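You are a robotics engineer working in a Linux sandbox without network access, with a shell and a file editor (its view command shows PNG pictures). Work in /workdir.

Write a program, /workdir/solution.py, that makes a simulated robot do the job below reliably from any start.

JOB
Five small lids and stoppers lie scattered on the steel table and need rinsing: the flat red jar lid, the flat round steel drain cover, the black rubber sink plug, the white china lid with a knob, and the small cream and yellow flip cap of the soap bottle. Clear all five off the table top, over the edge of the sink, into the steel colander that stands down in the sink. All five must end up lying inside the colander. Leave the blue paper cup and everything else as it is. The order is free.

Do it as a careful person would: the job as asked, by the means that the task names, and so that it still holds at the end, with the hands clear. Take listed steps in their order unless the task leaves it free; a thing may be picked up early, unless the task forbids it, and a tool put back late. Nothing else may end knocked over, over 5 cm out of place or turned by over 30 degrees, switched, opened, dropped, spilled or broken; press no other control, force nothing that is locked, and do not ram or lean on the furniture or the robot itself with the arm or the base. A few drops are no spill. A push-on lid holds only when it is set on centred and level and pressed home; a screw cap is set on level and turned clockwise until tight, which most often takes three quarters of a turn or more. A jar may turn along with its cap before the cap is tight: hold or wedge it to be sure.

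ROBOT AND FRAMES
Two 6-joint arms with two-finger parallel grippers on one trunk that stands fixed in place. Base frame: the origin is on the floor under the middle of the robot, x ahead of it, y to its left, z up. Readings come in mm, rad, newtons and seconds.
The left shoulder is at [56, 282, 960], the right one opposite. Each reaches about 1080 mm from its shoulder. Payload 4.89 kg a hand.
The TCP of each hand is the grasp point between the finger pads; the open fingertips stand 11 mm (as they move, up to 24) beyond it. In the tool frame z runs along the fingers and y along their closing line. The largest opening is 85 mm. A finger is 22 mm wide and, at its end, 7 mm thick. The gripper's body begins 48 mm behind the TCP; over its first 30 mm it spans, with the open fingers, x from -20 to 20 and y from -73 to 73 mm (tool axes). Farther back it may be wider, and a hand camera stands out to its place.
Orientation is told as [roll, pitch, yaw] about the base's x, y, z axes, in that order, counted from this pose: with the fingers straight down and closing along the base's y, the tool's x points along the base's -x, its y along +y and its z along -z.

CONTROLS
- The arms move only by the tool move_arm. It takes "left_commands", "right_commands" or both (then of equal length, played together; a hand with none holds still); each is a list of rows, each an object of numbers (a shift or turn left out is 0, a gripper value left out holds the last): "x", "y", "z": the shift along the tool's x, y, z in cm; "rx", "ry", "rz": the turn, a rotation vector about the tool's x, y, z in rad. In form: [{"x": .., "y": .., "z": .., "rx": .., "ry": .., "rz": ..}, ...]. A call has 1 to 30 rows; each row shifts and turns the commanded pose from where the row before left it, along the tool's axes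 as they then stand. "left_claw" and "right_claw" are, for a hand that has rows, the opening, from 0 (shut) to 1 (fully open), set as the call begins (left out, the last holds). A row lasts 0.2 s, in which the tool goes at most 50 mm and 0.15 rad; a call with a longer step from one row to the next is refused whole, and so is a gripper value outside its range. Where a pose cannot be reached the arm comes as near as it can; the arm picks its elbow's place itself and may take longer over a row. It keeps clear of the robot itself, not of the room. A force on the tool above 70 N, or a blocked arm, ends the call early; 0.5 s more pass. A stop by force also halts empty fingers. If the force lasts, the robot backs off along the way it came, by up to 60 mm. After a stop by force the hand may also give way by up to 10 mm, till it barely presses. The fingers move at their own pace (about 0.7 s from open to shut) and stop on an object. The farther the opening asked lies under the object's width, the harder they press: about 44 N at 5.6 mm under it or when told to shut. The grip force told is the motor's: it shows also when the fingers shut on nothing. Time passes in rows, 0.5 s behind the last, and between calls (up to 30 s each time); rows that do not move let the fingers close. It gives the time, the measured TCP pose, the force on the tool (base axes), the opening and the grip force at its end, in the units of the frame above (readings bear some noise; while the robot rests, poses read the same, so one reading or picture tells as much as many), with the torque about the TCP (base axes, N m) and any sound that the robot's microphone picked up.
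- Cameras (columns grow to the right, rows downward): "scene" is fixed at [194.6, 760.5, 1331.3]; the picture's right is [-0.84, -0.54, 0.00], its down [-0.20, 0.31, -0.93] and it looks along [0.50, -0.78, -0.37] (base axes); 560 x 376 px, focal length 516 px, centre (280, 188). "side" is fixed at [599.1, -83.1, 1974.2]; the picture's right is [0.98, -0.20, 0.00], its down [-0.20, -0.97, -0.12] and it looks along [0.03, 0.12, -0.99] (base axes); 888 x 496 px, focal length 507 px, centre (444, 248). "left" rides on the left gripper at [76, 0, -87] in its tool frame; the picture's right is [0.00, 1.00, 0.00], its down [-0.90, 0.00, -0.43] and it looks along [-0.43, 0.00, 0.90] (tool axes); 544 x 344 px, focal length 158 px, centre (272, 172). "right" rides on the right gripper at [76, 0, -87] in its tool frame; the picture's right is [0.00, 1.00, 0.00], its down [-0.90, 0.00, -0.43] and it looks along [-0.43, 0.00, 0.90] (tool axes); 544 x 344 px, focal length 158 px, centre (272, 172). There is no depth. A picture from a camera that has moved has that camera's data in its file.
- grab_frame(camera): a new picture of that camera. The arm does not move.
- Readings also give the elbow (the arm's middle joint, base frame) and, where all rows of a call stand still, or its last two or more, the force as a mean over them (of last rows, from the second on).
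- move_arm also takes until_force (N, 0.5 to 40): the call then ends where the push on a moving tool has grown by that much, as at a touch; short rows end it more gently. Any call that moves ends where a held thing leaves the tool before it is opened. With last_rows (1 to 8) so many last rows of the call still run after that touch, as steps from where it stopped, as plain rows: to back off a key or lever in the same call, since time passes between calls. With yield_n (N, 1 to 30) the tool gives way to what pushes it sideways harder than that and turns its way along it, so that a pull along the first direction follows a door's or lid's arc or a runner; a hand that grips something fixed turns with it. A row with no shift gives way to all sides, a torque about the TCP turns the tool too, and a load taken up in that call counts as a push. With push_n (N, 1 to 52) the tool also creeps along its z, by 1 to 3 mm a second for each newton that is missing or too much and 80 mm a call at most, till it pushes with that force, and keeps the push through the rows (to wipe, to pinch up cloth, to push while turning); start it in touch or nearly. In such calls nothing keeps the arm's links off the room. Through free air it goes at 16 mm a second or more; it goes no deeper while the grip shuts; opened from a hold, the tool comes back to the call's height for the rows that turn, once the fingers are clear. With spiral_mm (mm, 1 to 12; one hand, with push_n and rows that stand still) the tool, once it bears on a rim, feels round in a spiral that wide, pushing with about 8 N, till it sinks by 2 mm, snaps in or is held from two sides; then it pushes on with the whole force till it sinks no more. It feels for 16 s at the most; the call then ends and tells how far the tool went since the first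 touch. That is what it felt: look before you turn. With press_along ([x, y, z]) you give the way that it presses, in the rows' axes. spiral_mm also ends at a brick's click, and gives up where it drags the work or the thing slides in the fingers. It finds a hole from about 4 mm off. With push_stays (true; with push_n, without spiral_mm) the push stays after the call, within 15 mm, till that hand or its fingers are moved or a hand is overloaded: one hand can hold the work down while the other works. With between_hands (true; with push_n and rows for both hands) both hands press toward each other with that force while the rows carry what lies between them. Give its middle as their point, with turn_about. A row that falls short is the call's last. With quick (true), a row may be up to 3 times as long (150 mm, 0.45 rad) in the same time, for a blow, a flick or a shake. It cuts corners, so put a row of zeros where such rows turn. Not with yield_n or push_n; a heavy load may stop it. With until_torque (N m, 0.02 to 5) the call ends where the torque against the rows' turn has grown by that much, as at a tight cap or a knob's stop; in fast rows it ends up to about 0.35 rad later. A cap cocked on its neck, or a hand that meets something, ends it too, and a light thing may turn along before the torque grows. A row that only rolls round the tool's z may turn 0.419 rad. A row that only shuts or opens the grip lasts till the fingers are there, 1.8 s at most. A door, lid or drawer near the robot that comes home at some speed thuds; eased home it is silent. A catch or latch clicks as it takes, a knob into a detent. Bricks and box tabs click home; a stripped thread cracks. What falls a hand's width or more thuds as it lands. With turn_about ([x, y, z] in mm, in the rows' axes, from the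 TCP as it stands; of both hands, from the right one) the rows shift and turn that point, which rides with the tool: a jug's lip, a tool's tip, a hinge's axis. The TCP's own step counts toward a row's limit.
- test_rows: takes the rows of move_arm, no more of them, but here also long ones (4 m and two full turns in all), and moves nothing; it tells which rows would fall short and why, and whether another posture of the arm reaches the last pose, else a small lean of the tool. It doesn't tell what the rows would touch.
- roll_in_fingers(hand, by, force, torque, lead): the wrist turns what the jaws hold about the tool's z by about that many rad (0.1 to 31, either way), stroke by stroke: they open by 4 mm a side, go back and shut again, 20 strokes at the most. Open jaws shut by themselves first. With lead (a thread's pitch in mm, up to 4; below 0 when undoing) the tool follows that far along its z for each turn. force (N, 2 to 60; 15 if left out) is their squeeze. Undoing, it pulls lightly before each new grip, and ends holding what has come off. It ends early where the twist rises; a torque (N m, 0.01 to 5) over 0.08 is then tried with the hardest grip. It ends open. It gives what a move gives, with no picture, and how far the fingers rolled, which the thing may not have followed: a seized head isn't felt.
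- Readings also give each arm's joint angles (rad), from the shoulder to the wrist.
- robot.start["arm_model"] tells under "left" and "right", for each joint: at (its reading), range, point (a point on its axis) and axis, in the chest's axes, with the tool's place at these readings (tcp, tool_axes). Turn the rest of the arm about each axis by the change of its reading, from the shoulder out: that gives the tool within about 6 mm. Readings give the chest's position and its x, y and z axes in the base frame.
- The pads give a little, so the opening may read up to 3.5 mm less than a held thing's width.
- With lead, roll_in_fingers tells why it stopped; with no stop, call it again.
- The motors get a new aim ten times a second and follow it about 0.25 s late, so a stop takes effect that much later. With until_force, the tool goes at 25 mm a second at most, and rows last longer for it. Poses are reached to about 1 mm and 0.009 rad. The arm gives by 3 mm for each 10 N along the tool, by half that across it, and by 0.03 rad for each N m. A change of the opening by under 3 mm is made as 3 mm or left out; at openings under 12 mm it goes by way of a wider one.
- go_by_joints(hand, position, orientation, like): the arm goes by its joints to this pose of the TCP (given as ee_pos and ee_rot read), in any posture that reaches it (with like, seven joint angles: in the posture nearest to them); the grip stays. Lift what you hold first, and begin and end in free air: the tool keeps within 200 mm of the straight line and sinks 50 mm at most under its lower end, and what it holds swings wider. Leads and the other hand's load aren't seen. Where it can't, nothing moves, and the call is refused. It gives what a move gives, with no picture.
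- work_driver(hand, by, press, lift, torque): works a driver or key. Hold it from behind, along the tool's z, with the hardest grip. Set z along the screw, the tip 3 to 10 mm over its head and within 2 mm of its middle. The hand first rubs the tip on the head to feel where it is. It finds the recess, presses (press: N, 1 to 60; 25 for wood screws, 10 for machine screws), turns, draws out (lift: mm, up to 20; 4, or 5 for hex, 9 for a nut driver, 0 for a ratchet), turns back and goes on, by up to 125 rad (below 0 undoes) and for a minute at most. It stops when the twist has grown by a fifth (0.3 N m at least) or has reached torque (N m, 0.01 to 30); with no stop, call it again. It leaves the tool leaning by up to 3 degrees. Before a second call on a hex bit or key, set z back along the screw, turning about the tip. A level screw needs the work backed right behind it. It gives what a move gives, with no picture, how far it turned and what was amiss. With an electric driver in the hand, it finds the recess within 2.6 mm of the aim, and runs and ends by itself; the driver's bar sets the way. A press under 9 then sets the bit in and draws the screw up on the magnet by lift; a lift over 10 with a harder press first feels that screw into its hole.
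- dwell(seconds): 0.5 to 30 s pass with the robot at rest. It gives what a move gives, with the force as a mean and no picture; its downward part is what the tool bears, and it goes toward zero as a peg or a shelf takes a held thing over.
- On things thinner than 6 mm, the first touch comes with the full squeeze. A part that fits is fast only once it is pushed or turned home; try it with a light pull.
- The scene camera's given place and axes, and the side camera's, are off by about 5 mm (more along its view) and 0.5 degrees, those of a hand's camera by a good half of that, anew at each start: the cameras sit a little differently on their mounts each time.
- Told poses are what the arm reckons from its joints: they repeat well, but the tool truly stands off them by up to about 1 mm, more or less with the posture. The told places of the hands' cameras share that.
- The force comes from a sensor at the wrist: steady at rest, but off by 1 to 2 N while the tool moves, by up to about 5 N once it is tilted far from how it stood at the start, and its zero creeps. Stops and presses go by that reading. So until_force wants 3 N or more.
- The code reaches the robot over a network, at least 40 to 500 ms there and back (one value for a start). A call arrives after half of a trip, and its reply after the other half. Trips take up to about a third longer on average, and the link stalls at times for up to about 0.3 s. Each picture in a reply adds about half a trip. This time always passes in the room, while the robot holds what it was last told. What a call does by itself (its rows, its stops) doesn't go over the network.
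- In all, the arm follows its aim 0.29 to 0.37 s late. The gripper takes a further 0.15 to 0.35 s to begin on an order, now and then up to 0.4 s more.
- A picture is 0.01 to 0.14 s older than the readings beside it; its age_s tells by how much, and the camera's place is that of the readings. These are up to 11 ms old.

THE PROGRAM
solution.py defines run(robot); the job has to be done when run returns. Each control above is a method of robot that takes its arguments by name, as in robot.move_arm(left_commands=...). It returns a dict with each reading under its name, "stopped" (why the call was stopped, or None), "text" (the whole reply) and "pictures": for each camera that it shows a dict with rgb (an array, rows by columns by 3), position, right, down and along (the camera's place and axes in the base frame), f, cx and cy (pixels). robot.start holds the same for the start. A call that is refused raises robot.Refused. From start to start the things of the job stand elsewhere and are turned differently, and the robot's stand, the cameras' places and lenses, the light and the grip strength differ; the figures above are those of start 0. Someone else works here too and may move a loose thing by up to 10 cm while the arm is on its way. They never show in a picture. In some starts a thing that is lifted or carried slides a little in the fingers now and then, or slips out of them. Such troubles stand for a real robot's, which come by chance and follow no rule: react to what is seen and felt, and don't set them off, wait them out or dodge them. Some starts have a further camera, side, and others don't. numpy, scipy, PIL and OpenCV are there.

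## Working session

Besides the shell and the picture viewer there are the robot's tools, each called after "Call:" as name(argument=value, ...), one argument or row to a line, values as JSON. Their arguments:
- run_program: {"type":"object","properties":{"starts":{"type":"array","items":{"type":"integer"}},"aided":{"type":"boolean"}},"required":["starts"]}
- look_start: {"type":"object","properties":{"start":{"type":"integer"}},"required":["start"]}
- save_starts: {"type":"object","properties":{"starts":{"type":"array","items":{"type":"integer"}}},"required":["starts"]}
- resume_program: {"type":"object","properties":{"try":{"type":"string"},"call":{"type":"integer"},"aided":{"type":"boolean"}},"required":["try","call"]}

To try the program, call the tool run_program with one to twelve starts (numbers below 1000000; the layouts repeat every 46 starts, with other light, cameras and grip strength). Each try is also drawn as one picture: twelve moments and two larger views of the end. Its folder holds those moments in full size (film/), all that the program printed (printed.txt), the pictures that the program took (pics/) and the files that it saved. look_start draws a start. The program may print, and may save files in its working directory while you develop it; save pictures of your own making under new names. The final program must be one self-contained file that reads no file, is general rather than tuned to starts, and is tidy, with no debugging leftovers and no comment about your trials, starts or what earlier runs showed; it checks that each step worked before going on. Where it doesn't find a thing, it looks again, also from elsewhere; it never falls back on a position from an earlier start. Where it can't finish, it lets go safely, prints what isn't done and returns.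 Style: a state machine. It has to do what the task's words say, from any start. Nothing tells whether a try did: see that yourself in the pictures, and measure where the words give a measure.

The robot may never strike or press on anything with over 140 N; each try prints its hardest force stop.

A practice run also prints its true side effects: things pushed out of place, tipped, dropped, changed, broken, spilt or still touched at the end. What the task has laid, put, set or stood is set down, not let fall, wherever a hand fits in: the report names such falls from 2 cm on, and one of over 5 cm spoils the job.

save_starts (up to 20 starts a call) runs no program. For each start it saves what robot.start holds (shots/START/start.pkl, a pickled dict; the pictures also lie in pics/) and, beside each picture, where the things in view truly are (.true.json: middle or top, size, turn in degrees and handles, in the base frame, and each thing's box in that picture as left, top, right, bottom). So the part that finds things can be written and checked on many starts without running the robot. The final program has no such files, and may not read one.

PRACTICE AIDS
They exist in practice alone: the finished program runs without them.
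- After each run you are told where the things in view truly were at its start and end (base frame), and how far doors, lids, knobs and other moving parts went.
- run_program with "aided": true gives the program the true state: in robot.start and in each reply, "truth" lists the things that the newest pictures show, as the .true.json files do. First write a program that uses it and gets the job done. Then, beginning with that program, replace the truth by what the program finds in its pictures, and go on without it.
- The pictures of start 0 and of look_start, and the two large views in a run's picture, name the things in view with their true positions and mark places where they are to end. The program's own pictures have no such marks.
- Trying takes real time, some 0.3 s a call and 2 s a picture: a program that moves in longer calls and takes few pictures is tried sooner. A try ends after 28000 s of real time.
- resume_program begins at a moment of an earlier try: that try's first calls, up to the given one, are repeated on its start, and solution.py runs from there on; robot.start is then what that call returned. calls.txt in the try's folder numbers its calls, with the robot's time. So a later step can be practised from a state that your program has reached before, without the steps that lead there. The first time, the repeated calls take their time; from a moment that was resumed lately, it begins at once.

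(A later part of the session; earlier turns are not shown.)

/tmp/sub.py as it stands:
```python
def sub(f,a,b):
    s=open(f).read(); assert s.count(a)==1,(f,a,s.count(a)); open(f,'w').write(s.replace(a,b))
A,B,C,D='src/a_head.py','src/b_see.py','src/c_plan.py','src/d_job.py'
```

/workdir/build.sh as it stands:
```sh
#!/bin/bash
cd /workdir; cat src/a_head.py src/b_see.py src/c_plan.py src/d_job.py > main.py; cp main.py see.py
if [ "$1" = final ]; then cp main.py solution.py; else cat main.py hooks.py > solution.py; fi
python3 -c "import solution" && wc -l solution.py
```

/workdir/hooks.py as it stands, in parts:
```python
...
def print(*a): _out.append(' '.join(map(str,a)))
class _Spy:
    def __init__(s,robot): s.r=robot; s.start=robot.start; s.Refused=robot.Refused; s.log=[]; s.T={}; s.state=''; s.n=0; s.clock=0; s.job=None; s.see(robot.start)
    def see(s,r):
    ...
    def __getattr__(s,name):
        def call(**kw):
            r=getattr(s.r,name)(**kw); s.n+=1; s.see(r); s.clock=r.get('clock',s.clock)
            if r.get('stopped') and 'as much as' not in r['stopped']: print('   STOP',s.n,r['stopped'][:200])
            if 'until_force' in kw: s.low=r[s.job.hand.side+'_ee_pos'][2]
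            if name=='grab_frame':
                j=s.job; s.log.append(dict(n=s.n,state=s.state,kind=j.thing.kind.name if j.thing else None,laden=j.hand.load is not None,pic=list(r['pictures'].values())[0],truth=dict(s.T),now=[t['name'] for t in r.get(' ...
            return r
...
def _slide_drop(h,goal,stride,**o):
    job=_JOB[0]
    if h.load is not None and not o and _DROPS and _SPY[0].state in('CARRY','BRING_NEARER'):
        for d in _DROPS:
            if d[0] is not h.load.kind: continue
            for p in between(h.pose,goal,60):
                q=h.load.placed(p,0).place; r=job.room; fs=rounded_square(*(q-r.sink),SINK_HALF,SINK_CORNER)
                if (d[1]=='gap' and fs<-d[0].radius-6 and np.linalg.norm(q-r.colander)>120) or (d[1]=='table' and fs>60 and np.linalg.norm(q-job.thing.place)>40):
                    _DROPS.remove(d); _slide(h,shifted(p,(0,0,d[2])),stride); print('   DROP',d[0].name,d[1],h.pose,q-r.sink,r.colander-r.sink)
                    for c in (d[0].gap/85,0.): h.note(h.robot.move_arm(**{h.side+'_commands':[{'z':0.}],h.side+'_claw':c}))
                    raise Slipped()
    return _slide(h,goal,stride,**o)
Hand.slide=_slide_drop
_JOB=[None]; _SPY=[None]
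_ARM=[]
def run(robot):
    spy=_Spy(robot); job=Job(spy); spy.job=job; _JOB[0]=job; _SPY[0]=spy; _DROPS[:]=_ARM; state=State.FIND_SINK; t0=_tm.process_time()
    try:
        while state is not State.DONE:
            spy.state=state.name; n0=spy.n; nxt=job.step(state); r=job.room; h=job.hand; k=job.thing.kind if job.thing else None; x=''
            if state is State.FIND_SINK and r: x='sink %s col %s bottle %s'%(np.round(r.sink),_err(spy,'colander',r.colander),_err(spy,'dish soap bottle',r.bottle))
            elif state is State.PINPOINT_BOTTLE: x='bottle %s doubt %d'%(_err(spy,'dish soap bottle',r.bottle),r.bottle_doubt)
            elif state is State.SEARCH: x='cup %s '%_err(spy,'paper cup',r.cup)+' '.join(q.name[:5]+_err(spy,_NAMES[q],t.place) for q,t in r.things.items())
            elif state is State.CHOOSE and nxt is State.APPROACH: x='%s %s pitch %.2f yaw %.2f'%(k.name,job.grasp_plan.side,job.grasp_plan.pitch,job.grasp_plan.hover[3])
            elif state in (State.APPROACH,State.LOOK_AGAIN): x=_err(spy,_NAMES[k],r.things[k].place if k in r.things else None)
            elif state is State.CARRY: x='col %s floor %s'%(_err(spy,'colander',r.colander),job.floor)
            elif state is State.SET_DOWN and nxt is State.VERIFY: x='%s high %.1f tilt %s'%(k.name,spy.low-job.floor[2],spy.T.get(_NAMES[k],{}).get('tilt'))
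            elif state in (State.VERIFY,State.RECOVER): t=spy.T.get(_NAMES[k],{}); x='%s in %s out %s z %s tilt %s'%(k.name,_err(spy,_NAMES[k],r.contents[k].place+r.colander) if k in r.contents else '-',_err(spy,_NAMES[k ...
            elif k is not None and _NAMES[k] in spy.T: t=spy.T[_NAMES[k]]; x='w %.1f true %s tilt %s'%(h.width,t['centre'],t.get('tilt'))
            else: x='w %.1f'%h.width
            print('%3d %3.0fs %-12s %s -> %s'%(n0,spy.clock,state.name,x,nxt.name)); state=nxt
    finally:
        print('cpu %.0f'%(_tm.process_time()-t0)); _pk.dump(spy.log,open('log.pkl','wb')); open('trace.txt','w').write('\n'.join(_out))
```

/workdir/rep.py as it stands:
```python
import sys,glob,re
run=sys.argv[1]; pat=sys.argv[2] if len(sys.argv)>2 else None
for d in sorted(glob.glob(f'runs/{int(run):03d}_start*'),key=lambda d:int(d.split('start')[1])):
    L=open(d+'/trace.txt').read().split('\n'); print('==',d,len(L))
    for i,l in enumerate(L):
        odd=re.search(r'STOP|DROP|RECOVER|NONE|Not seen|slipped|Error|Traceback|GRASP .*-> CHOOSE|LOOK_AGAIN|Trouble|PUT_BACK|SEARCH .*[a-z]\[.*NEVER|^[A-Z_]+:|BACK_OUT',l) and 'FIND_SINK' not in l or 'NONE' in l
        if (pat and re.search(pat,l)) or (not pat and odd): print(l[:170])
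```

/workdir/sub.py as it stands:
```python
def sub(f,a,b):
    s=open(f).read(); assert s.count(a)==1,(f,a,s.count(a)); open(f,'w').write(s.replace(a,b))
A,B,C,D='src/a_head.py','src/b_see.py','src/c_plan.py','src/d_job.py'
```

Call:
run_program(
  starts=[0,2,3,4,7,23,27,28,71,75,112,93],
  aided=true,
)

```text
start 0: the program ran to its end; ended at 318 s after 161 calls; force stops 0; side effects: none; picture: runs/015_start0/film.png
truly, at the start (base frame, mm): sink plug middle [722.0, 183.0, 918.0], turned 8.0 degrees; colander middle [774.0, -260.0, 775.0], turned 71.0 degrees; sugar bowl lid middle [616.0, 323.0, 922.0], turned 62.0 degrees; soap bottle cap middle [878.0, 50.0, 918.0], turned -90.0 degrees; red jar lid middle [618.0, 80.0, 907.0], turned -90.0 degrees; steel drain cover middle [868.0, 179.0, 907.0], turned -22.0 degrees; paper cup middle [818.0, 380.0, 947.0], turned -90.0 degrees
truly, at the end (base frame, mm): sink plug middle [754.0, -231.0, 755.0], turned -52.0 degrees; colander middle [774.0, -259.0, 775.0], turned 71.0 degrees; sugar bowl lid middle [812.0, -255.0, 766.0], turned 3.0 degrees; soap bottle cap middle [760.0, -295.0, 761.0], turned 151.0 degrees; red jar lid middle [806.0, -257.0, 738.0], turned -114.0 degrees; steel drain cover middle [754.0, -286.0, 738.0], turned 178.0 degrees; dish soap bottle middle [690.0, -553.0, 1029.0], turned 49.0 degrees; paper cup middle [818.0, 380.0, 947.0], turned -90.0 degrees
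truly, parts that move: tap spout turns from 0 (shut) to 140 (open) degrees: 0 at the start, 0 to 0 on the way, 0 at the end; soap bottle flip lid turns from 0 (shut) to 165 (open) degrees: 152 at the start, 152 to 152.2 on the way, 152.2 at the end; tap lever turns from 0 (shut) to 42 (open) degrees: 0 at the start, 0 to 0 on the way, 0 at the end; tap temperature knob turns from 0 (shut) to 90 (open) degrees: -0 at the start, -0 to -0 on the way, -0 at the end; silver drive wheel turns from 0 (shut) to 360 (open) degrees: 0 at the start, 0 to 0 on the way, 0 at the end

start 2: the program ran to its end; ended at 291 s after 155 calls; force stops 0; side effects: none; picture: runs/015_start2/film.png
truly, at the start (base frame, mm): sink plug middle [719.0, 266.0, 918.0], turned -29.0 degrees; colander middle [805.0, -185.0, 775.0], turned 177.0 degrees; sugar bowl lid middle [592.0, 334.0, 922.0], turned 178.0 degrees; soap bottle cap middle [838.0, 100.0, 918.0], turned -90.0 degrees; red jar lid middle [578.0, 130.0, 907.0], turned -90.0 degrees; steel drain cover middle [856.0, 187.0, 907.0], turned -78.0 degrees; paper cup middle [778.0, 430.0, 947.0], turned -90.0 degrees; soap bottle flip lid middle [838.0, 64.0, 927.0], turned to 152.0 degrees (shut 0.0, open 165.0); dish soap bottle middle [674.0, -495.0, 1029.0], turned 60.0 degrees
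truly, at the end (base frame, mm): sink plug middle [793.0, -150.0, 758.0], turned -17.0 degrees; colander middle [804.0, -183.0, 775.0], turned 178.0 degrees; sugar bowl lid middle [779.0, -207.0, 765.0], turned 102.0 degrees; soap bottle cap middle [840.0, -202.0, 757.0], turned -113.0 degrees; red jar lid middle [837.0, -180.0, 738.0], turned -128.0 degrees; steel drain cover middle [784.0, -211.0, 738.0], turned 125.0 degrees; dish soap bottle middle [674.0, -495.0, 1029.0], turned 60.0 degrees; paper cup middle [778.0, 430.0, 947.0], turned -90.0 degrees
truly, parts that move: soap bottle flip lid turns from 0 (shut) to 165 (open) degrees: 152 at the start, 152 to 152.1 on the way, 152.1 at the end; tap spout turns from 0 (shut) to 140 (open) degrees: 0 at the start, 0 to 0 on the way, 0 at the end; tap lever turns from 0 (shut) to 42 (open) degrees: 0 at the start, 0 to 0 on the way, 0 at the end; tap temperature knob turns from 0 (shut) to 90 (open) degrees: -0 at the start, -0 to -0 on the way, -0 at the end

start 3: the program ran to its end; ended at 376 s after 178 calls; force stops 0; side effects: none; picture: runs/015_start3/film.png
truly, at the start (base frame, mm): sink plug middle [1052.0, 246.0, 918.0], turned 42.0 degrees; colander middle [866.0, -266.0, 775.0], turned -79.0 degrees; sugar bowl lid middle [571.0, 394.0, 922.0], turned -119.0 degrees; soap bottle cap middle [947.0, 50.0, 918.0], turned -90.0 degrees; red jar lid middle [687.0, 80.0, 907.0], turned -90.0 degrees; steel drain cover middle [849.0, 247.0, 907.0], turned -76.0 degrees; paper cup middle [887.0, 380.0, 947.0], turned -90.0 degrees
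truly, at the end (base frame, mm): sink plug middle [838.0, -250.0, 754.0], turned -19.0 degrees; colander middle [867.0, -266.0, 775.0], turned -79.0 degrees; sugar bowl lid middle [893.0, -243.0, 764.0], turned -161.0 degrees; soap bottle cap middle [890.0, -294.0, 756.0], turned -64.0 degrees; red jar lid middle [896.0, -249.0, 738.0], turned -74.0 degrees; steel drain cover middle [874.0, -297.0, 738.0], turned 169.0 degrees; can opener crank middle [353.0, 943.0, 1017.0], turned to 0.0 degrees (shut 0.0, open 360.0); dish soap bottle middle [772.0, -556.0, 1029.0], turned 143.0 degrees
truly, parts that move: can opener crank turns from 0 (shut) to 360 (open) degrees: 0 at the start, 0 to 0 on the way, 0 at the end; tap spout turns from 0 (shut) to 140 (open) degrees: 0 at the start, 0 to 0 on the way, 0 at the end; soap bottle flip lid turns from 0 (shut) to 165 (open) degrees: 152 at the start, 152 to 152.2 on the way, 152.2 at the end; tap lever turns from 0 (shut) to 42 (open) degrees: 0 at the start, 0 to 0 on the way, 0 at the end; tap temperature knob turns from 0 (shut) to 90 (open) degrees: -0 at the start, -0 to -0 on the way, -0 at the end

start 4: the program ran to its end; ended at 348 s after 183 calls; force stops 0; side effects: none; picture: runs/015_start4/film.png
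truly, at the start (base frame, mm): sink plug middle [641.0, 268.0, 918.0], turned 28.0 degrees; colander middle [816.0, -215.0, 775.0], turned -149.0 degrees; sugar bowl lid middle [710.0, 473.0, 922.0], turned -19.0 degrees; soap bottle cap middle [956.0, 100.0, 918.0], turned -90.0 degrees; red jar lid middle [696.0, 130.0, 907.0], turned -90.0 degrees; steel drain cover middle [899.0, 141.0, 907.0], turned 100.0 degrees; paper cup middle [896.0, 430.0, 947.0], turned -90.0 degrees
truly, at the end (base frame, mm): sink plug middle [797.0, -242.0, 756.0], turned -71.0 degrees; colander middle [815.0, -214.0, 775.0], turned -148.0 degrees; sugar bowl lid middle [798.0, -180.0, 768.0], turned -99.0 degrees; soap bottle cap middle [844.0, -194.0, 764.0], turned 11.0 degrees; red jar lid middle [846.0, -224.0, 738.0], turned -130.0 degrees; steel drain cover middle [799.0, -185.0, 738.0], turned 151.0 degrees; dish soap bottle middle [609.0, -516.0, 1029.0], turned -163.0 degrees
truly, parts that move: tap spout turns from 0 (shut) to 140 (open) degrees: 0 at the start, 0 to 0 on the way, 0 at the end; tap lever turns from 0 (shut) to 42 (open) degrees: 0 at the start, 0 to 0 on the way, 0 at the end; soap bottle flip lid turns from 0 (shut) to 165 (open) degrees: 152 at the start, 152 to 152.1 on the way, 152.1 at the end; tap temperature knob turns from 0 (shut) to 90 (open) degrees: -0 at the start, -0 to -0 on the way, -0 at the end

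start 7: the program ran to its end; ended at 259 s after 137 calls; force stops 0; side effects: none; picture: runs/015_start7/film.png
truly, at the start (base frame, mm): sink plug middle [626.0, 201.0, 918.0], turned 107.0 degrees; colander middle [781.0, -376.0, 775.0], turned -98.0 degrees; sugar bowl lid middle [509.0, 128.0, 922.0], turned 136.0 degrees; soap bottle cap middle [775.0, 0.0, 918.0], turned -90.0 degrees; red jar lid middle [515.0, 30.0, 907.0], turned -90.0 degrees; steel drain cover middle [543.0, -86.0, 907.0], turned -103.0 degrees; soap bottle flip lid middle [775.0, -36.0, 927.0], turned to 152.0 degrees (shut 0.0, open 165.0); dish soap bottle middle [562.0, -577.0, 1029.0], turned -83.0 degrees; tap spout middle [932.0, -364.0, 1200.0], turned to 0.0 degrees (shut 0.0, open 140.0); paper cup middle [715.0, 330.0, 947.0], turned -90.0 degrees; tap lever middle [947.0, -355.0, 1003.0], turned to 0.0 degrees (shut 0.0, open 42.0)
truly, at the end (base frame, mm): sink plug middle [764.0, -346.0, 755.0], turned 44.0 degrees; colander middle [779.0, -376.0, 775.0], turned -98.0 degrees; sugar bowl lid middle [750.0, -404.0, 768.0], turned 86.0 degrees; soap bottle cap middle [802.0, -397.0, 757.0], turned -75.0 degrees; red jar lid middle [811.0, -378.0, 738.0], turned -126.0 degrees; steel drain cover middle [760.0, -406.0, 738.0], turned 129.0 degrees; dish soap bottle middle [562.0, -577.0, 1029.0], turned -83.0 degrees; paper cup middle [715.0, 330.0, 947.0], turned -90.0 degrees; can opener head middle [395.0, 893.0, 917.0], slid to -0.0 (shut 0.0, open 100.0)
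truly, parts that move: soap bottle flip lid turns from 0 (shut) to 165 (open) degrees: 152 at the start, 152 to 152.1 on the way, 152.1 at the end; tap spout turns from 0 (shut) to 140 (open) degrees: 0 at the start, 0 to 0 on the way, 0 at the end; tap lever turns from 0 (shut) to 42 (open) degrees: 0 at the start, 0 to 0 on the way, 0 at the end; can opener head slides from 0 (shut) to 100 (open) mm: -0 at the start, -0 to -0 on the way, -0 at the end; tap temperature knob turns from 0 (shut) to 90 (open) degrees: -0 at the start, -0 to -0 on the way, -0 at the end; can opener crank turns from 0 (shut) to 360 (open) degrees: 0 at the start, 0 to 0 on the way, 0 at the end

start 23: the program ran to its end; ended at 258 s after 145 calls; force stops 0; side effects: none; picture: runs/015_start23/film.png
truly, at the start (base frame, mm): sink plug middle [853.0, 121.0, 918.0], turned 43.0 degrees; colander middle [793.0, -285.0, 775.0], turned -161.0 degrees; sugar bowl lid middle [679.0, 227.0, 922.0], turned -98.0 degrees; soap bottle cap middle [797.0, 0.0, 918.0], turned -90.0 degrees; red jar lid middle [537.0, 30.0, 907.0], turned -90.0 degrees; steel drain cover middle [559.0, -37.0, 907.0], turned -6.0 degrees; paper cup middle [737.0, 330.0, 947.0], turned -90.0 degrees; soap bottle flip lid middle [797.0, -36.0, 927.0], turned to 152.0 degrees (shut 0.0, open 165.0); dish soap bottle middle [727.0, -588.0, 1029.0], turned -98.0 degrees
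truly, at the end (base frame, mm): sink plug middle [777.0, -259.0, 755.0], turned 78.0 degrees; colander middle [791.0, -286.0, 775.0], turned -161.0 degrees; sugar bowl lid middle [784.0, -320.0, 767.0], turned -144.0 degrees; soap bottle cap middle [747.0, -282.0, 770.0], turned -129.0 degrees; red jar lid middle [820.0, -274.0, 738.0], turned -120.0 degrees; steel drain cover middle [772.0, -313.0, 738.0], turned -130.0 degrees; can opener crank middle [353.0, 893.0, 1017.0], turned to 0.0 degrees (shut 0.0, open 360.0); paper cup middle [737.0, 330.0, 947.0], turned -90.0 degrees; can opener head middle [445.0, 893.0, 917.0], slid to -0.0 (shut 0.0, open 100.0); dish soap bottle middle [727.0, -588.0, 1029.0], turned -98.0 degrees
truly, parts that move: soap bottle flip lid turns from 0 (shut) to 165 (open) degrees: 152 at the start, 152 to 152.1 on the way, 152.1 at the end; can opener crank turns from 0 (shut) to 360 (open) degrees: 0 at the start, 0 to 0 on the way, 0 at the end; can opener head slides from 0 (shut) to 100 (open) mm: -0 at the start, -0 to -0 on the way, -0 at the end; tap spout turns from 0 (shut) to 140 (open) degrees: 0 at the start, 0 to 0 on the way, 0 at the end; tap lever turns from 0 (shut) to 42 (open) degrees: 0 at the start, 0 to 0 on the way, 0 at the end; tap temperature knob turns from 0 (shut) to 90 (open) degrees: -0 at the start, -0 to -0 on the way, -0 at the end

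start 27: the program ran to its end; ended at 275 s after 147 calls; force stops 0; side effects: none; picture: runs/015_start27/film.png
truly, at the start (base frame, mm): sink plug middle [582.0, 250.0, 918.0], turned 28.0 degrees; colander middle [751.0, -239.0, 775.0], turned -123.0 degrees; sugar bowl lid middle [594.0, 446.0, 922.0], turned -112.0 degrees; soap bottle cap middle [756.0, 100.0, 918.0], turned -90.0 degrees; red jar lid middle [496.0, 130.0, 907.0], turned -90.0 degrees; steel drain cover middle [841.0, 4.0, 907.0], turned 58.0 degrees; paper cup middle [696.0, 430.0, 947.0], turned -90.0 degrees; soap bottle flip lid middle [756.0, 64.0, 927.0], turned to 152.0 degrees (shut 0.0, open 165.0)
truly, at the end (base frame, mm): sink plug middle [720.0, -244.0, 755.0], turned -13.0 degrees; colander middle [750.0, -239.0, 775.0], turned -123.0 degrees; sugar bowl lid middle [768.0, -208.0, 768.0], turned -171.0 degrees; soap bottle cap middle [748.0, -274.0, 759.0], turned -137.0 degrees; red jar lid middle [761.0, -209.0, 738.0], turned -53.0 degrees; steel drain cover middle [772.0, -264.0, 738.0], turned -12.0 degrees; paper cup middle [696.0, 430.0, 947.0], turned -90.0 degrees; dish soap bottle middle [688.0, -500.0, 1029.0], turned 113.0 degrees
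truly, parts that move: soap bottle flip lid turns from 0 (shut) to 165 (open) degrees: 152 at the start, 152 to 152.1 on the way, 152.1 at the end; tap spout turns from 0 (shut) to 140 (open) degrees: 0 at the start, 0 to 0 on the way, 0 at the end; tap lever turns from 0 (shut) to 42 (open) degrees: 0 at the start, 0 to 0 on the way, 0 at the end; tap temperature knob turns from 0 (shut) to 90 (open) degrees: -0 at the start, -0 to -0 on the way, -0 at the end

start 28: the program ran to its end; ended at 330 s after 179 calls; force stops 0; side effects: none; picture: runs/015_start28/film.png
truly, at the start (base frame, mm): sink plug middle [791.0, 260.0, 918.0], turned 102.0 degrees; colander middle [816.0, -298.0, 775.0], turned 68.0 degrees; sugar bowl lid middle [606.0, 392.0, 922.0], turned -47.0 degrees; soap bottle cap middle [901.0, 50.0, 918.0], turned -90.0 degrees; red jar lid middle [641.0, 80.0, 907.0], turned -90.0 degrees; steel drain cover middle [626.0, -46.0, 907.0], turned -43.0 degrees; paper cup middle [841.0, 380.0, 947.0], turned -90.0 degrees
truly, at the end (base frame, mm): sink plug middle [795.0, -328.0, 755.0], turned 55.0 degrees; colander middle [813.0, -298.0, 775.0], turned 69.0 degrees; sugar bowl lid middle [848.0, -307.0, 765.0], turned -132.0 degrees; soap bottle cap middle [811.0, -268.0, 756.0], turned 45.0 degrees; red jar lid middle [846.0, -303.0, 738.0], turned -122.0 degrees; steel drain cover middle [792.0, -271.0, 738.0], turned 45.0 degrees; can opener crank middle [403.0, 943.0, 1017.0], turned to 0.0 degrees (shut 0.0, open 360.0); paper cup middle [841.0, 380.0, 947.0], turned -90.0 degrees
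truly, parts that move: can opener crank turns from 0 (shut) to 360 (open) degrees: 0 at the start, 0 to 0 on the way, 0 at the end; soap bottle flip lid turns from 0 (shut) to 165 (open) degrees: 152 at the start, 152 to 152.1 on the way, 152.1 at the end; tap spout turns from 0 (shut) to 140 (open) degrees: 0 at the start, 0 to 0 on the way, 0 at the end; tap lever turns from 0 (shut) to 42 (open) degrees: 0 at the start, 0 to 0 on the way, 0 at the end; tap temperature knob turns from 0 (shut) to 90 (open) degrees: -0 at the start, -0 to -0 on the way, -0 at the end

start 71: the program ran to its end; ended at 352 s after 182 calls; force stops 0; side effects: none; picture: runs/015_start71/film.png
truly, at the start (base frame, mm): sink plug middle [759.0, 212.0, 918.0], turned -158.0 degrees; colander middle [820.0, -266.0, 775.0], turned 47.0 degrees; sugar bowl lid middle [609.0, 418.0, 922.0], turned 95.0 degrees; soap bottle cap middle [845.0, 50.0, 918.0], turned -90.0 degrees; red jar lid middle [585.0, 80.0, 907.0], turned -90.0 degrees; steel drain cover middle [921.0, 90.0, 907.0], turned 86.0 degrees; paper cup middle [785.0, 380.0, 947.0], turned -90.0 degrees; dish soap bottle middle [548.0, -415.0, 1029.0], turned 170.0 degrees; soap bottle flip lid middle [845.0, 14.0, 927.0], turned to 152.0 degrees (shut 0.0, open 165.0); tap spout middle [982.0, -314.0, 1200.0], turned to 0.0 degrees (shut 0.0, open 140.0)
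truly, at the end (base frame, mm): sink plug middle [799.0, -233.0, 753.0], turned -88.0 degrees; colander middle [819.0, -257.0, 775.0], turned 43.0 degrees; sugar bowl lid middle [852.0, -248.0, 765.0], turned 83.0 degrees; soap bottle cap middle [803.0, -283.0, 749.0], turned -166.0 degrees; red jar lid middle [844.0, -277.0, 738.0], turned -114.0 degrees; steel drain cover middle [845.0, -280.0, 745.0], turned 28.0 degrees; dish soap bottle middle [548.0, -415.0, 1029.0], turned 170.0 degrees; paper cup middle [785.0, 380.0, 947.0], turned -90.0 degrees; can opener crank middle [353.0, 943.0, 1017.0], turned to 0.0 degrees (shut 0.0, open 360.0)
truly, parts that move: soap bottle flip lid turns from 0 (shut) to 165 (open) degrees: 152 at the start, 152 to 152.1 on the way, 152.1 at the end; tap spout turns from 0 (shut) to 140 (open) degrees: 0 at the start, 0 to 0 on the way, 0 at the end; can opener crank turns from 0 (shut) to 360 (open) degrees: 0 at the start, 0 to 0 on the way, 0 at the end; tap lever turns from 0 (shut) to 42 (open) degrees: 0 at the start, 0 to 0 on the way, 0 at the end; tap temperature knob turns from 0 (shut) to 90 (open) degrees: -0 at the start, -0 to -0 on the way, -0 at the end

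start 75: the program ran to its end; ended at 380 s after 188 calls; force stops 0; side effects: none; picture: runs/015_start75/film.png
truly, at the start (base frame, mm): sink plug middle [941.0, 141.0, 918.0], turned -150.0 degrees; colander middle [908.0, -316.0, 775.0], turned 99.0 degrees; sugar bowl lid middle [698.0, 412.0, 922.0], turned -97.0 degrees; soap bottle cap middle [858.0, 50.0, 918.0], turned -90.0 degrees; red jar lid middle [598.0, 80.0, 907.0], turned -90.0 degrees; steel drain cover middle [727.0, -8.0, 907.0], turned 24.0 degrees; dish soap bottle middle [591.0, -414.0, 1029.0], turned 81.0 degrees; paper cup middle [798.0, 380.0, 947.0], turned -90.0 degrees; soap bottle flip lid middle [858.0, 14.0, 927.0], turned to 152.0 degrees (shut 0.0, open 165.0)
truly, at the end (base frame, mm): sink plug middle [889.0, -346.0, 753.0], turned 63.0 degrees; colander middle [904.0, -321.0, 775.0], turned 96.0 degrees; sugar bowl lid middle [881.0, -365.0, 784.0], turned 103.0 degrees; soap bottle cap middle [918.0, -313.0, 762.0], turned 154.0 degrees; red jar lid middle [929.0, -302.0, 738.0], turned 111.0 degrees; steel drain cover middle [874.0, -302.0, 738.0], turned -5.0 degrees; dish soap bottle middle [591.0, -414.0, 1029.0], turned 81.0 degrees; can opener crank middle [403.0, 943.0, 1017.0], turned to 0.0 degrees (shut 0.0, open 360.0); paper cup middle [798.0, 380.0, 947.0], turned -90.0 degrees
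truly, parts that move: soap bottle flip lid turns from 0 (shut) to 165 (open) degrees: 152 at the start, 152 to 152.3 on the way, 152.3 at the end; can opener crank turns from 0 (shut) to 360 (open) degrees: 0 at the start, 0 to 0 on the way, 0 at the end; tap spout turns from 0 (shut) to 140 (open) degrees: 0 at the start, 0 to 0 on the way, 0 at the end; tap lever turns from 0 (shut) to 42 (open) degrees: 0 at the start, 0 to 0 on the way, 0 at the end; tap temperature knob turns from 0 (shut) to 90 (open) degrees: -0 at the start, -0 to -0 on the way, -0 at the end

start 112: the program ran to its end; ended at 387 s after 209 calls; force stops 0; side effects: none; picture: runs/015_start112/film.png
truly, at the start (base frame, mm): sink plug middle [977.0, 183.0, 918.0], turned -91.0 degrees; colander middle [855.0, -340.0, 775.0], turned 60.0 degrees; sugar bowl lid middle [757.0, 152.0, 922.0], turned 16.0 degrees; soap bottle cap middle [1010.0, 0.0, 918.0], turned -90.0 degrees; red jar lid middle [750.0, 30.0, 907.0], turned -90.0 degrees; steel drain cover middle [886.0, 197.0, 907.0], turned -145.0 degrees
truly, at the end (base frame, mm): sink plug middle [821.0, -336.0, 758.0], turned -134.0 degrees; colander middle [855.0, -340.0, 775.0], turned 60.0 degrees; sugar bowl lid middle [881.0, -323.0, 764.0], turned -32.0 degrees; soap bottle cap middle [825.0, -288.0, 760.0], turned 4.0 degrees; red jar lid middle [864.0, -314.0, 738.0], turned -32.0 degrees; steel drain cover middle [864.0, -370.0, 738.0], turned 101.0 degrees
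truly, parts that move: can opener head slides from 0 (shut) to 100 (open) mm: -0 at the start, -0 to -0 on the way, -0 at the end; soap bottle flip lid turns from 0 (shut) to 165 (open) degrees: 152 at the start, 152 to 152.3 on the way, 152.3 at the end; tap spout turns from 0 (shut) to 140 (open) degrees: 0 at the start, 0 to 0 on the way, 0 at the end; tap lever turns from 0 (shut) to 42 (open) degrees: 0 at the start, 0 to 0 on the way, 0 at the end; tap temperature knob turns from 0 (shut) to 90 (open) degrees: -0 at the start, -0 to -0 on the way, -0 at the end

start 93: the program ran to its end; ended at 389 s after 183 calls; force stops 0; side effects: none; picture: runs/015_start93/film.png
truly, at the start (base frame, mm): sink plug middle [804.0, 190.0, 918.0], turned -105.0 degrees; colander middle [837.0, -194.0, 775.0], turned -27.0 degrees; sugar bowl lid middle [569.0, 246.0, 922.0], turned -1.0 degrees; soap bottle cap middle [963.0, 100.0, 918.0], turned -90.0 degrees; red jar lid middle [703.0, 130.0, 907.0], turned -90.0 degrees; steel drain cover middle [1005.0, 185.0, 907.0], turned 81.0 degrees; paper cup middle [903.0, 430.0, 947.0], turned -90.0 degrees
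truly, at the end (base frame, mm): sink plug middle [812.0, -169.0, 755.0], turned -174.0 degrees; colander middle [836.0, -194.0, 775.0], turned -27.0 degrees; sugar bowl lid middle [870.0, -185.0, 764.0], turned -25.0 degrees; soap bottle cap middle [836.0, -225.0, 756.0], turned -89.0 degrees; red jar lid middle [868.0, -186.0, 738.0], turned -100.0 degrees; steel drain cover middle [823.0, -226.0, 738.0], turned -73.0 degrees
truly, parts that move: tap spout turns from 0 (shut) to 140 (open) degrees: 0 at the start, 0 to 0 on the way, 0 at the end; tap lever turns from 0 (shut) to 42 (open) degrees: 0 at the start, 0 to 0 on the way, 0 at the end; soap bottle flip lid turns from 0 (shut) to 165 (open) degrees: 152 at the start, 152 to 152.2 on the way, 152.2 at the end; tap temperature knob turns from 0 (shut) to 90 (open) degrees: -0 at the start, -0 to -0 on the way, -0 at the end
```

```bash
cd /workdir; python3 rep.py 15; python3 rep.py 15 'PINPOINT_BOTTLE b' | grep -v == | cut -c1-80
```

```text
== runs/015_start0 46
 59 116s APPROACH     [586  56]e[-88 -18] -> LOOK_AGAIN
 62 125s LOOK_AGAIN   [675  72]e[ 0 -2] -> CHOOSE
== runs/015_start2 46
 43  80s APPROACH     [858 190]e[-21 -49] -> LOOK_AGAIN
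 46  89s LOOK_AGAIN   [881 240]e[2 1] -> CHOOSE
== runs/015_start3 50
 44  91s APPROACH     [849 249]e[42 91] -> LOOK_AGAIN
 47 100s LOOK_AGAIN   [808 158]e[1 0] -> CHOOSE
== runs/015_start4 51
== runs/015_start7 39
== runs/015_start23 39
== runs/015_start27 43
== runs/015_start28 51
== runs/015_start71 50
 63 125s APPROACH     [639  56]e[60 39] -> LOOK_AGAIN
 66 133s LOOK_AGAIN   [580  16]e[ 1 -1] -> CHOOSE
== runs/015_start75 49
Trouble in SET_DOWN: a move did not reach its end.
== runs/015_start93 51
== runs/015_start112 58
 58 108s APPROACH     [687   6]e[51  3] -> LOOK_AGAIN
 61 115s LOOK_AGAIN   [635   2]e[-1 -1] -> CHOOSE
 13  16s PINPOINT_BOTTLE bottle [ 686 -543]e[-4 10] doubt 26 -> SEARCH
 13  14s PINPOINT_BOTTLE bottle [ 684 -484]e[10 11] doubt 26 -> SEARCH
 13  16s PINPOINT_BOTTLE bottle [ 771 -558]e[-1 -2] doubt 26 -> SEARCH
 13  13s PINPOINT_BOTTLE bottle [ 603 -500]e[-6 16] doubt 26 -> SEARCH
 13  18s PINPOINT_BOTTLE bottle [ 562 -578]e[ 0 -1] doubt 11 -> SEARCH
 13  14s PINPOINT_BOTTLE bottle [ 742 -589]e[15 -1] doubt 26 -> SEARCH
 13  14s PINPOINT_BOTTLE bottle [ 697 -505]e[ 9 -5] doubt 26 -> SEARCH
 13  14s PINPOINT_BOTTLE bottle [ 892 -549]e[8 3] doubt 26 -> SEARCH
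 13  18s PINPOINT_BOTTLE bottle [ 550 -412]e[2 3] doubt 11 -> SEARCH
 13  18s PINPOINT_BOTTLE bottle [ 588 -414]e[-3  0] doubt 11 -> SEARCH
 13  16s PINPOINT_BOTTLE bottle [1084 -503] doubt 26 -> SEARCH
 13  14s PINPOINT_BOTTLE bottle [ 771 -585]e[-6 11] doubt 26 -> SEARCH
```

```bash
cd /workdir && cut -c1-150 runs/015_start75/trace.txt | tail -32; echo; cut -c1-130 runs/015_start112/trace.txt | grep -E "CHOOSE  |SEARCH  |BRING"
```

```text
 73 155s GRASP        w 24.0 true [932.0, 142.0, 961.0] tilt 1 -> BRING_NEARER
 79 165s BRING_NEARER w 44.8 true [662.0, 60.0, 918.0] tilt 0 -> CHOOSE
 85 165s CHOOSE       rubber sink plug right pitch -0.00 yaw 0.49 -> APPROACH
 85 173s APPROACH     [666  63]e[4 3] -> GRASP
 88 183s GRASP        w 24.0 true [660.0, 60.0, 962.0] tilt 0 -> CARRY
 94 193s CARRY        col [ 908 -318]e[ 0 -2] floor [ 891.62 -362.91  788.96   -1.72    0.01    0.29] -> SET_DOWN
 99 207s SET_DOWN     rubber sink plug high -2.8 tilt 7 -> VERIFY
104 208s VERIFY       rubber sink plug in [ 896 -347]e[-1 -4] out - z 753.0 tilt 7 -> CHOOSE
106 208s CHOOSE       china lid left pitch -0.00 yaw 0.20 -> APPROACH
106 221s APPROACH     [700 411]e[ 2 -1] -> GRASP
112 232s GRASP        w 19.2 true [698.0, 411.0, 968.0] tilt 0 -> BRING_NEARER
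118 242s BRING_NEARER w 38.1 true [663.0, 60.0, 922.0] tilt 0 -> CHOOSE
124 242s CHOOSE       china lid right pitch -0.00 yaw 0.50 -> APPROACH
124 249s APPROACH     [666  62]e[3 2] -> GRASP
127 259s GRASP        w 19.2 true [662.0, 61.0, 968.0] tilt 0 -> CARRY
133 269s CARRY        col [ 908 -319]e[ 0 -3] floor [ 890.29 -362.66  800.89   -1.6     0.02    0.28] -> SET_DOWN
138 280s SET_DOWN     china lid high 13.3 tilt 13 -> VERIFY
142 282s VERIFY       china lid in [ 886 -364]e[-2 -4] out - z 783.0 tilt 13 -> CHOOSE
144 282s CHOOSE       soap bottle cap right pitch 0.22 yaw 1.19 -> APPROACH
144 291s APPROACH     [858  52]e[0 2] -> GRASP
148 302s GRASP        w 29.2 true [852.0, 38.0, 971.0] tilt 0 -> CARRY
154 317s CARRY        col [ 907 -321]e[-1 -5] floor [ 892.04 -304.88  766.4    -2.76    0.1     0.52] -> SET_DOWN
159 329s SET_DOWN     w 28.9 true [871.0, -306.0, 920.0] tilt 37 -> CARRY
163 338s CARRY        col [ 908 -319]e[ 0 -3] floor [ 940.34 -331.33  766.62   -0.78    0.25    0.39] -> SET_DOWN
166 351s SET_DOWN     soap bottle cap high 35.2 tilt 36 -> VERIFY
171 352s VERIFY       soap bottle cap in [ 921 -316]e[ 3 -3] out - z 762.0 tilt 36 -> CHOOSE
173 352s CHOOSE       w 85.3 true [918.0, -313.0, 762.0] tilt 36 -> SEARCH
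173 372s SEARCH       cup [800 381]e[2 1]  -> CHOOSE
187 372s CHOOSE       w 85.3 true [918.0, -313.0, 762.0] tilt 36 -> FINISH
All five lie in the colander.
187 380s FINISH       w 85.3 true [918.0, -313.0, 762.0] tilt 36 -> DONE
cpu 43

 13  28s SEARCH       cup [952 329]e[ 2 -1] red j[751  29]e[ 1 -1] rubbe[979 181]e[ 2 -2] china[758 151]e[ 1 -1] soap [1008    0]e
 24  28s CHOOSE       red jar lid right pitch 0.07 yaw 0.41 -> APPROACH
 43  73s CHOOSE       steel drain cover left pitch 0.22 yaw -0.11 -> APPROACH
 46  91s GRASP        w 48.7 true [879.0, 198.0, 939.0] tilt 0 -> BRING_NEARER
 52 100s BRING_NEARER w 62.4 true [688.0, 6.0, 907.0] tilt 0 -> CHOOSE
 58 100s CHOOSE       steel drain cover right pitch 0.22 yaw 0.42 -> APPROACH
 68 115s CHOOSE       steel drain cover right pitch 0.22 yaw 0.44 -> APPROACH
 86 149s CHOOSE       rubber sink plug left pitch 0.30 yaw -0.11 -> APPROACH
 91 170s GRASP        w 24.4 true [965.0, 184.0, 962.0] tilt 0 -> BRING_NEARER
 97 180s BRING_NEARER w 44.3 true [687.0, 7.0, 918.0] tilt 0 -> CHOOSE
103 180s CHOOSE       rubber sink plug right pitch -0.00 yaw 0.42 -> APPROACH
123 220s CHOOSE       china lid right pitch 0.15 yaw 0.54 -> APPROACH
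143 256s CHOOSE       soap bottle cap left pitch 0.67 yaw -0.89 -> APPROACH
147 277s GRASP        w 29.6 true [983.0, 32.0, 971.0] tilt 1 -> BRING_NEARER
153 288s BRING_NEARER w 48.3 true [690.0, 4.0, 919.0] tilt 0 -> CHOOSE
159 288s CHOOSE       soap bottle cap right pitch -0.00 yaw -0.98 -> APPROACH
196 360s CHOOSE       w 85.3 true [825.0, -288.0, 760.0] tilt 143 -> SEARCH
196 377s SEARCH       cup [952 329]e[ 2 -1]  -> CHOOSE
208 377s CHOOSE       w 85.3 true [825.0, -288.0, 760.0] tilt 143 -> FINISH
```

```bash
cd /workdir && cut -c1-150 runs/015_start75/trace.txt | head -17; grep -n "" runs/015_start75/calls.txt | sed -n '52,70p' | cut -c1-260
```

```text
  0  14s FIND_SINK    sink [ 844. -286.] col [ 906 -317]e[-2 -1] bottle [ 601 -416]e[10 -2] -> PINPOINT_BOTTLE
 13  18s PINPOINT_BOTTLE bottle [ 588 -414]e[-3  0] doubt 11 -> SEARCH
 15  31s SEARCH       cup [800 381]e[2 1] red j[598  78]e[ 0 -2] rubbe[942 139]e[ 1 -2] china[700 413]e[2 1] soap [857  49]e[-1 -1] steel[725  -9]e[-2
 26  31s CHOOSE       red jar lid right pitch 0.07 yaw 0.56 -> APPROACH
 26  44s APPROACH     [602  83]e[4 3] -> GRASP
 29  54s GRASP        w 53.2 true [595.0, 79.0, 941.0] tilt 0 -> CARRY
 35  69s CARRY        col [ 908 -319]e[ 0 -3] floor [ 929.48 -312.62  765.76   -2.03    0.15    0.51] -> SET_DOWN
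Trouble in SET_DOWN: a move did not reach its end.
 40  86s SET_DOWN     w 67.2 true [932.0, -297.0, 738.0] tilt 0 -> CHOOSE
 45  86s CHOOSE       steel drain cover right pitch 0.22 yaw 0.38 -> APPROACH
 45  96s APPROACH     [730  -7]e[3 1] -> GRASP
 50 105s GRASP        w 48.9 true [721.0, -10.0, 939.0] tilt 0 -> CARRY
 56 116s CARRY        col [ 909 -318]e[ 1 -2] floor [ 884.84 -315.25  767.     -0.15   -0.07    0.48] -> SET_DOWN
 61 132s SET_DOWN     steel drain cover high 1.5 tilt 0 -> VERIFY
 66 133s VERIFY       steel drain cover in [ 829 -296]e[-51   7] out - z 738.0 tilt 0 -> CHOOSE
 68 133s CHOOSE       rubber sink plug left pitch 0.22 yaw -0.16 -> APPROACH
 68 144s APPROACH     [943 139]e[ 2 -2] -> GRASP
52:52 98.4 s move_arm
53:53 100.9 s move_arm
54:54 101.9 s move_arm
55:55 104.0 s move_arm
56:56 105.4 s move_arm
57:57 111.1 s move_arm
58:58 113.7 s move_arm
59:59 114.9 s move_arm
60:60 115.0 s grab_frame
61:61 116.1 s move_arm
62:62 123.0 s move_arm
63:63 126.5 s move_arm
64:64 127.5 s dwell
65:65 129.0 s move_arm
66:66 131.6 s move_arm
67:67 132.9 s move_arm
68:68 133.0 s grab_frame
69:69 136.7 s move_arm
70:70 138.3 s move_arm
```

```bash
cd /workdir && ls runs/015_start75; sed -n '36,47p' runs/015_start75/calls.txt; python3 - <<'EOF'
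from sub import *
sub('hooks.py','''            if 'until_force' in kw:''','''            if name=='move_arm':
                sd=s.job.hand.side if s.job.hand.side+'_commands' in kw else 'left'; s.calls.append('%3d %-10s %s rows %d %s pos %s rot %s f %s w %.1f j %s %s | %s'%(s.n,s.state,sd,len(kw[sd+'_commands']),'F' if 'until_force' in kw else ' ',r[sd+'_ee_pos'],r[sd+'_ee_rot'],r[sd+'_ft_force'],r[sd+'_width'],r[sd+'_joint angles'],np.round(_GOAL[0],2),(r.get('stopped') or '')[:100]+' '+r['text'].split('clock')[0][:300].replace('\\n',' ')))
            if 'until_force' in kw:''')
sub('hooks.py','s.log=[];','s.log=[]; s.calls=[];')
sub('hooks.py','''    job=_JOB[0]
''','''    job=_JOB[0]; _GOAL[0]=goal
''')
sub('hooks.py','_JOB=[None];','_GOAL=[0]; _JOB=[None];')
sub('hooks.py',"open('trace.txt','w')","open('moves.txt','w').write('\\n'.join(spy.calls)); open('trace.txt','w')")
EOF
./build.sh
```

```text
calls.txt
film
film.png
log.pkl
pics
printed.txt
solution.py
trace.txt
36 61.6 s move_arm
37 65.4 s move_arm
38 67.4 s move_arm
39 67.5 s grab_frame
40 68.7 s move_arm
41 75.5 s move_arm
42 79.3 s move_arm
43 80.7 s move_arm
44 83.2 s move_arm
45 85.8 s move_arm
46 87.5 s move_arm
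47 90.5 s move_arm
1294 solution.py
```

Call:
run_program(
  starts=[75,167],
  aided=true,
)

```text
start 75: the program ran to its end; ended at 352 s after 181 calls; force stops 0; side effects: none; picture: runs/016_start75/film.png
truly, at the start (base frame, mm): sink plug middle [941.0, 141.0, 918.0], turned -150.0 degrees; colander middle [908.0, -316.0, 775.0], turned 99.0 degrees; sugar bowl lid middle [698.0, 412.0, 922.0], turned -97.0 degrees; soap bottle cap middle [858.0, 50.0, 918.0], turned -90.0 degrees; red jar lid middle [598.0, 80.0, 907.0], turned -90.0 degrees; steel drain cover middle [727.0, -8.0, 907.0], turned 24.0 degrees; dish soap bottle middle [591.0, -414.0, 1029.0], turned 81.0 degrees; paper cup middle [798.0, 380.0, 947.0], turned -90.0 degrees; soap bottle flip lid middle [858.0, 14.0, 927.0], turned to 152.0 degrees (shut 0.0, open 165.0)
truly, at the end (base frame, mm): sink plug middle [907.0, -348.0, 756.0], turned 65.0 degrees; colander middle [906.0, -317.0, 775.0], turned 99.0 degrees; sugar bowl lid middle [874.0, -306.0, 767.0], turned 93.0 degrees; soap bottle cap middle [934.0, -270.0, 754.0], turned -174.0 degrees; red jar lid middle [876.0, -312.0, 738.0], turned 69.0 degrees; steel drain cover middle [935.0, -312.0, 738.0], turned -13.0 degrees; dish soap bottle middle [591.0, -414.0, 1029.0], turned 81.0 degrees; paper cup middle [798.0, 380.0, 947.0], turned -90.0 degrees; can opener crank middle [403.0, 943.0, 1017.0], turned to 0.0 degrees (shut 0.0, open 360.0)
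truly, parts that move: soap bottle flip lid turns from 0 (shut) to 165 (open) degrees: 152 at the start, 152 to 152.1 on the way, 152.1 at the end; can opener crank turns from 0 (shut) to 360 (open) degrees: 0 at the start, 0 to 0 on the way, 0 at the end; tap spout turns from 0 (shut) to 140 (open) degrees: 0 at the start, 0 to 0 on the way, 0 at the end; tap lever turns from 0 (shut) to 42 (open) degrees: 0 at the start, 0 to 0 on the way, 0 at the end; tap temperature knob turns from 0 (shut) to 90 (open) degrees: -0 at the start, -0 to -0 on the way, -0 at the end

start 167: the program ran to its end; ended at 397 s after 188 calls; force stops 0; side effects: none; picture: runs/016_start167/film.png
truly, at the start (base frame, mm): sink plug middle [941.0, 141.0, 918.0], turned -150.0 degrees; colander middle [908.0, -316.0, 775.0], turned 99.0 degrees; sugar bowl lid middle [698.0, 412.0, 922.0], turned -97.0 degrees; soap bottle cap middle [858.0, 50.0, 918.0], turned -90.0 degrees; red jar lid middle [598.0, 80.0, 907.0], turned -90.0 degrees; steel drain cover middle [727.0, -8.0, 907.0], turned 24.0 degrees; dish soap bottle middle [591.0, -414.0, 1029.0], turned 81.0 degrees; paper cup middle [798.0, 380.0, 947.0], turned -90.0 degrees; soap bottle flip lid middle [858.0, 14.0, 927.0], turned to 152.0 degrees (shut 0.0, open 165.0)
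truly, at the end (base frame, mm): sink plug middle [915.0, -354.0, 757.0], turned 75.0 degrees; colander middle [907.0, -320.0, 775.0], turned 98.0 degrees; sugar bowl lid middle [870.0, -327.0, 769.0], turned -131.0 degrees; soap bottle cap middle [933.0, -309.0, 752.0], turned 80.0 degrees; red jar lid middle [884.0, -297.0, 738.0], turned 116.0 degrees; steel drain cover middle [900.0, -350.0, 738.0], turned -97.0 degrees; dish soap bottle middle [591.0, -414.0, 1029.0], turned 81.0 degrees; paper cup middle [798.0, 380.0, 947.0], turned -90.0 degrees; can opener crank middle [403.0, 943.0, 1017.0], turned to 0.0 degrees (shut 0.0, open 360.0)
truly, parts that move: soap bottle flip lid turns from 0 (shut) to 165 (open) degrees: 152 at the start, 152 to 152.2 on the way, 152.2 at the end; can opener crank turns from 0 (shut) to 360 (open) degrees: 0 at the start, 0 to 0 on the way, 0 at the end; tap spout turns from 0 (shut) to 140 (open) degrees: 0 at the start, 0 to 0 on the way, 0 at the end; tap lever turns from 0 (shut) to 42 (open) degrees: 0 at the start, 0 to 0 on the way, 0 at the end; tap temperature knob turns from 0 (shut) to 90 (open) degrees: -0 at the start, -0 to -0 on the way, -0 at the end
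```

```bash
cd /workdir && python3 rep.py 16; cat > solution.py <<'EOF'
def run(robot):
    print(robot.start['text'][:900])
    r=robot.dwell(seconds=0.5); print(r['right_ee_pos'],r['right_ee_rot'],r['right_ft_force'])
    robot.grab_frame(camera='scene'); robot.grab_frame(camera='right')
EOF
```

```text
== runs/016_start75 48
   STOP 64 stopped in row 15 (right hand): the arm was blocked (forearm on something outside); the commanded pose is now the measured one
== runs/016_start167 49
```

Call:
resume_program(
  try="015_start75",
  call=44,
)

```text
start 75: the program ran to its end; ended at 85 s after 3 calls; force stops 0; side effects: none; picture: runs/017_start75/film.png
truly, at the start (base frame, mm): sink plug middle [941.0, 141.0, 918.0], turned -150.0 degrees; colander middle [908.0, -316.0, 775.0], turned 99.0 degrees; sugar bowl lid middle [698.0, 412.0, 922.0], turned -97.0 degrees; soap bottle cap middle [858.0, 50.0, 918.0], turned -90.0 degrees; red jar lid middle [598.0, 80.0, 907.0], turned -90.0 degrees; steel drain cover middle [727.0, -8.0, 907.0], turned 24.0 degrees; dish soap bottle middle [591.0, -414.0, 1029.0], turned 81.0 degrees; paper cup middle [798.0, 380.0, 947.0], turned -90.0 degrees; soap bottle flip lid middle [858.0, 14.0, 927.0], turned to 152.0 degrees (shut 0.0, open 165.0)
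truly, at the end (base frame, mm): sink plug middle [941.0, 141.0, 918.0], turned -150.0 degrees; colander middle [908.0, -316.0, 775.0], turned 99.0 degrees; sugar bowl lid middle [698.0, 412.0, 922.0], turned -97.0 degrees; soap bottle cap middle [858.0, 50.0, 918.0], turned -90.0 degrees; red jar lid middle [932.0, -297.0, 738.0], turned 113.0 degrees; steel drain cover middle [727.0, -8.0, 907.0], turned 24.0 degrees; tap lever middle [1047.0, -305.0, 1003.0], turned to 0.0 degrees (shut 0.0, open 42.0); tap temperature knob middle [1058.0, -353.0, 1003.0], turned to -0.0 degrees (shut 0.0, open 90.0); sink overflow tube middle [1127.0, -293.0, 971.0], turned -76.0 degrees; sponge middle [1012.0, -524.0, 920.0]; tap spout middle [1032.0, -314.0, 1200.0], turned to 0.0 degrees (shut 0.0, open 140.0); soap bottle flip lid middle [858.0, 14.0, 927.0], turned to 152.0 degrees (shut 0.0, open 165.0); dish soap bottle middle [591.0, -414.0, 1029.0], turned 81.0 degrees; can opener crank middle [403.0, 943.0, 1017.0], turned to 0.0 degrees (shut 0.0, open 360.0); paper cup middle [798.0, 380.0, 947.0], turned -90.0 degrees
truly, parts that move: soap bottle flip lid turns from 0 (shut) to 165 (open) degrees: 152 at the start, 152 to 152 on the way, 152 at the end; can opener crank turns from 0 (shut) to 360 (open) degrees: 0 at the start, 0 to 0 on the way, 0 at the end; tap spout turns from 0 (shut) to 140 (open) degrees: 0 at the start, 0 to 0 on the way, 0 at the end; tap lever turns from 0 (shut) to 42 (open) degrees: 0 at the start, 0 to 0 on the way, 0 at the end; tap temperature knob turns from 0 (shut) to 90 (open) degrees: -0 at the start, -0 to -0 on the way, -0 at the end
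clock: 83.2
left_ee_pos: [541.2, 590.0, 1201.3]
left_ee_rot: [0.002, 0.009, 0.398]
left_ft_force: [0.1, 0.2, -0.3]
left_wrist_torque: [-0.06, 0.02, 0.01]
left_width: 85.3
left_gripper_force: 0.1
left_joint angles: [-0.604, 0.017, 0.0, 1.403, 1.412, 1.574, -0.206]
left_elbow: [69.9, 418.0, 1385.1]
right_ee_pos: [927.2, -319.2, 919.2]
right_ee_rot: [-0.117, 0.515, -2.072]
right_ft_force: [0.2, 0.6, -0.1]
right_wrist_torque: [-0.01, 0.01, -0.01]
right_width: 67.2
right_gripper_force: 0.0
right_joint angles: [-0.182, 0.937, 0.0, 0.86, 1.848, 1.045, 1.873]
right_elbow: [398.0, -475.0, 1212.0]
right joints allow a turn about the tool's z of: [1.047, -4.887]
the right forearm leant on something, up to 45 N
chest position: [-0.1, 0.1, 960.3]
chest axes: [[1.0, 0.0, 0.0], [0.0, 1.0, 0.0], [0.0, 0.0, 1.0]]
hardest press of base, trunk or arm so far: 46 N
[927.2, -319.2, 919.1] [-0.117, 0.516, -2.072] [0.3, 0.7, -0.3]
```

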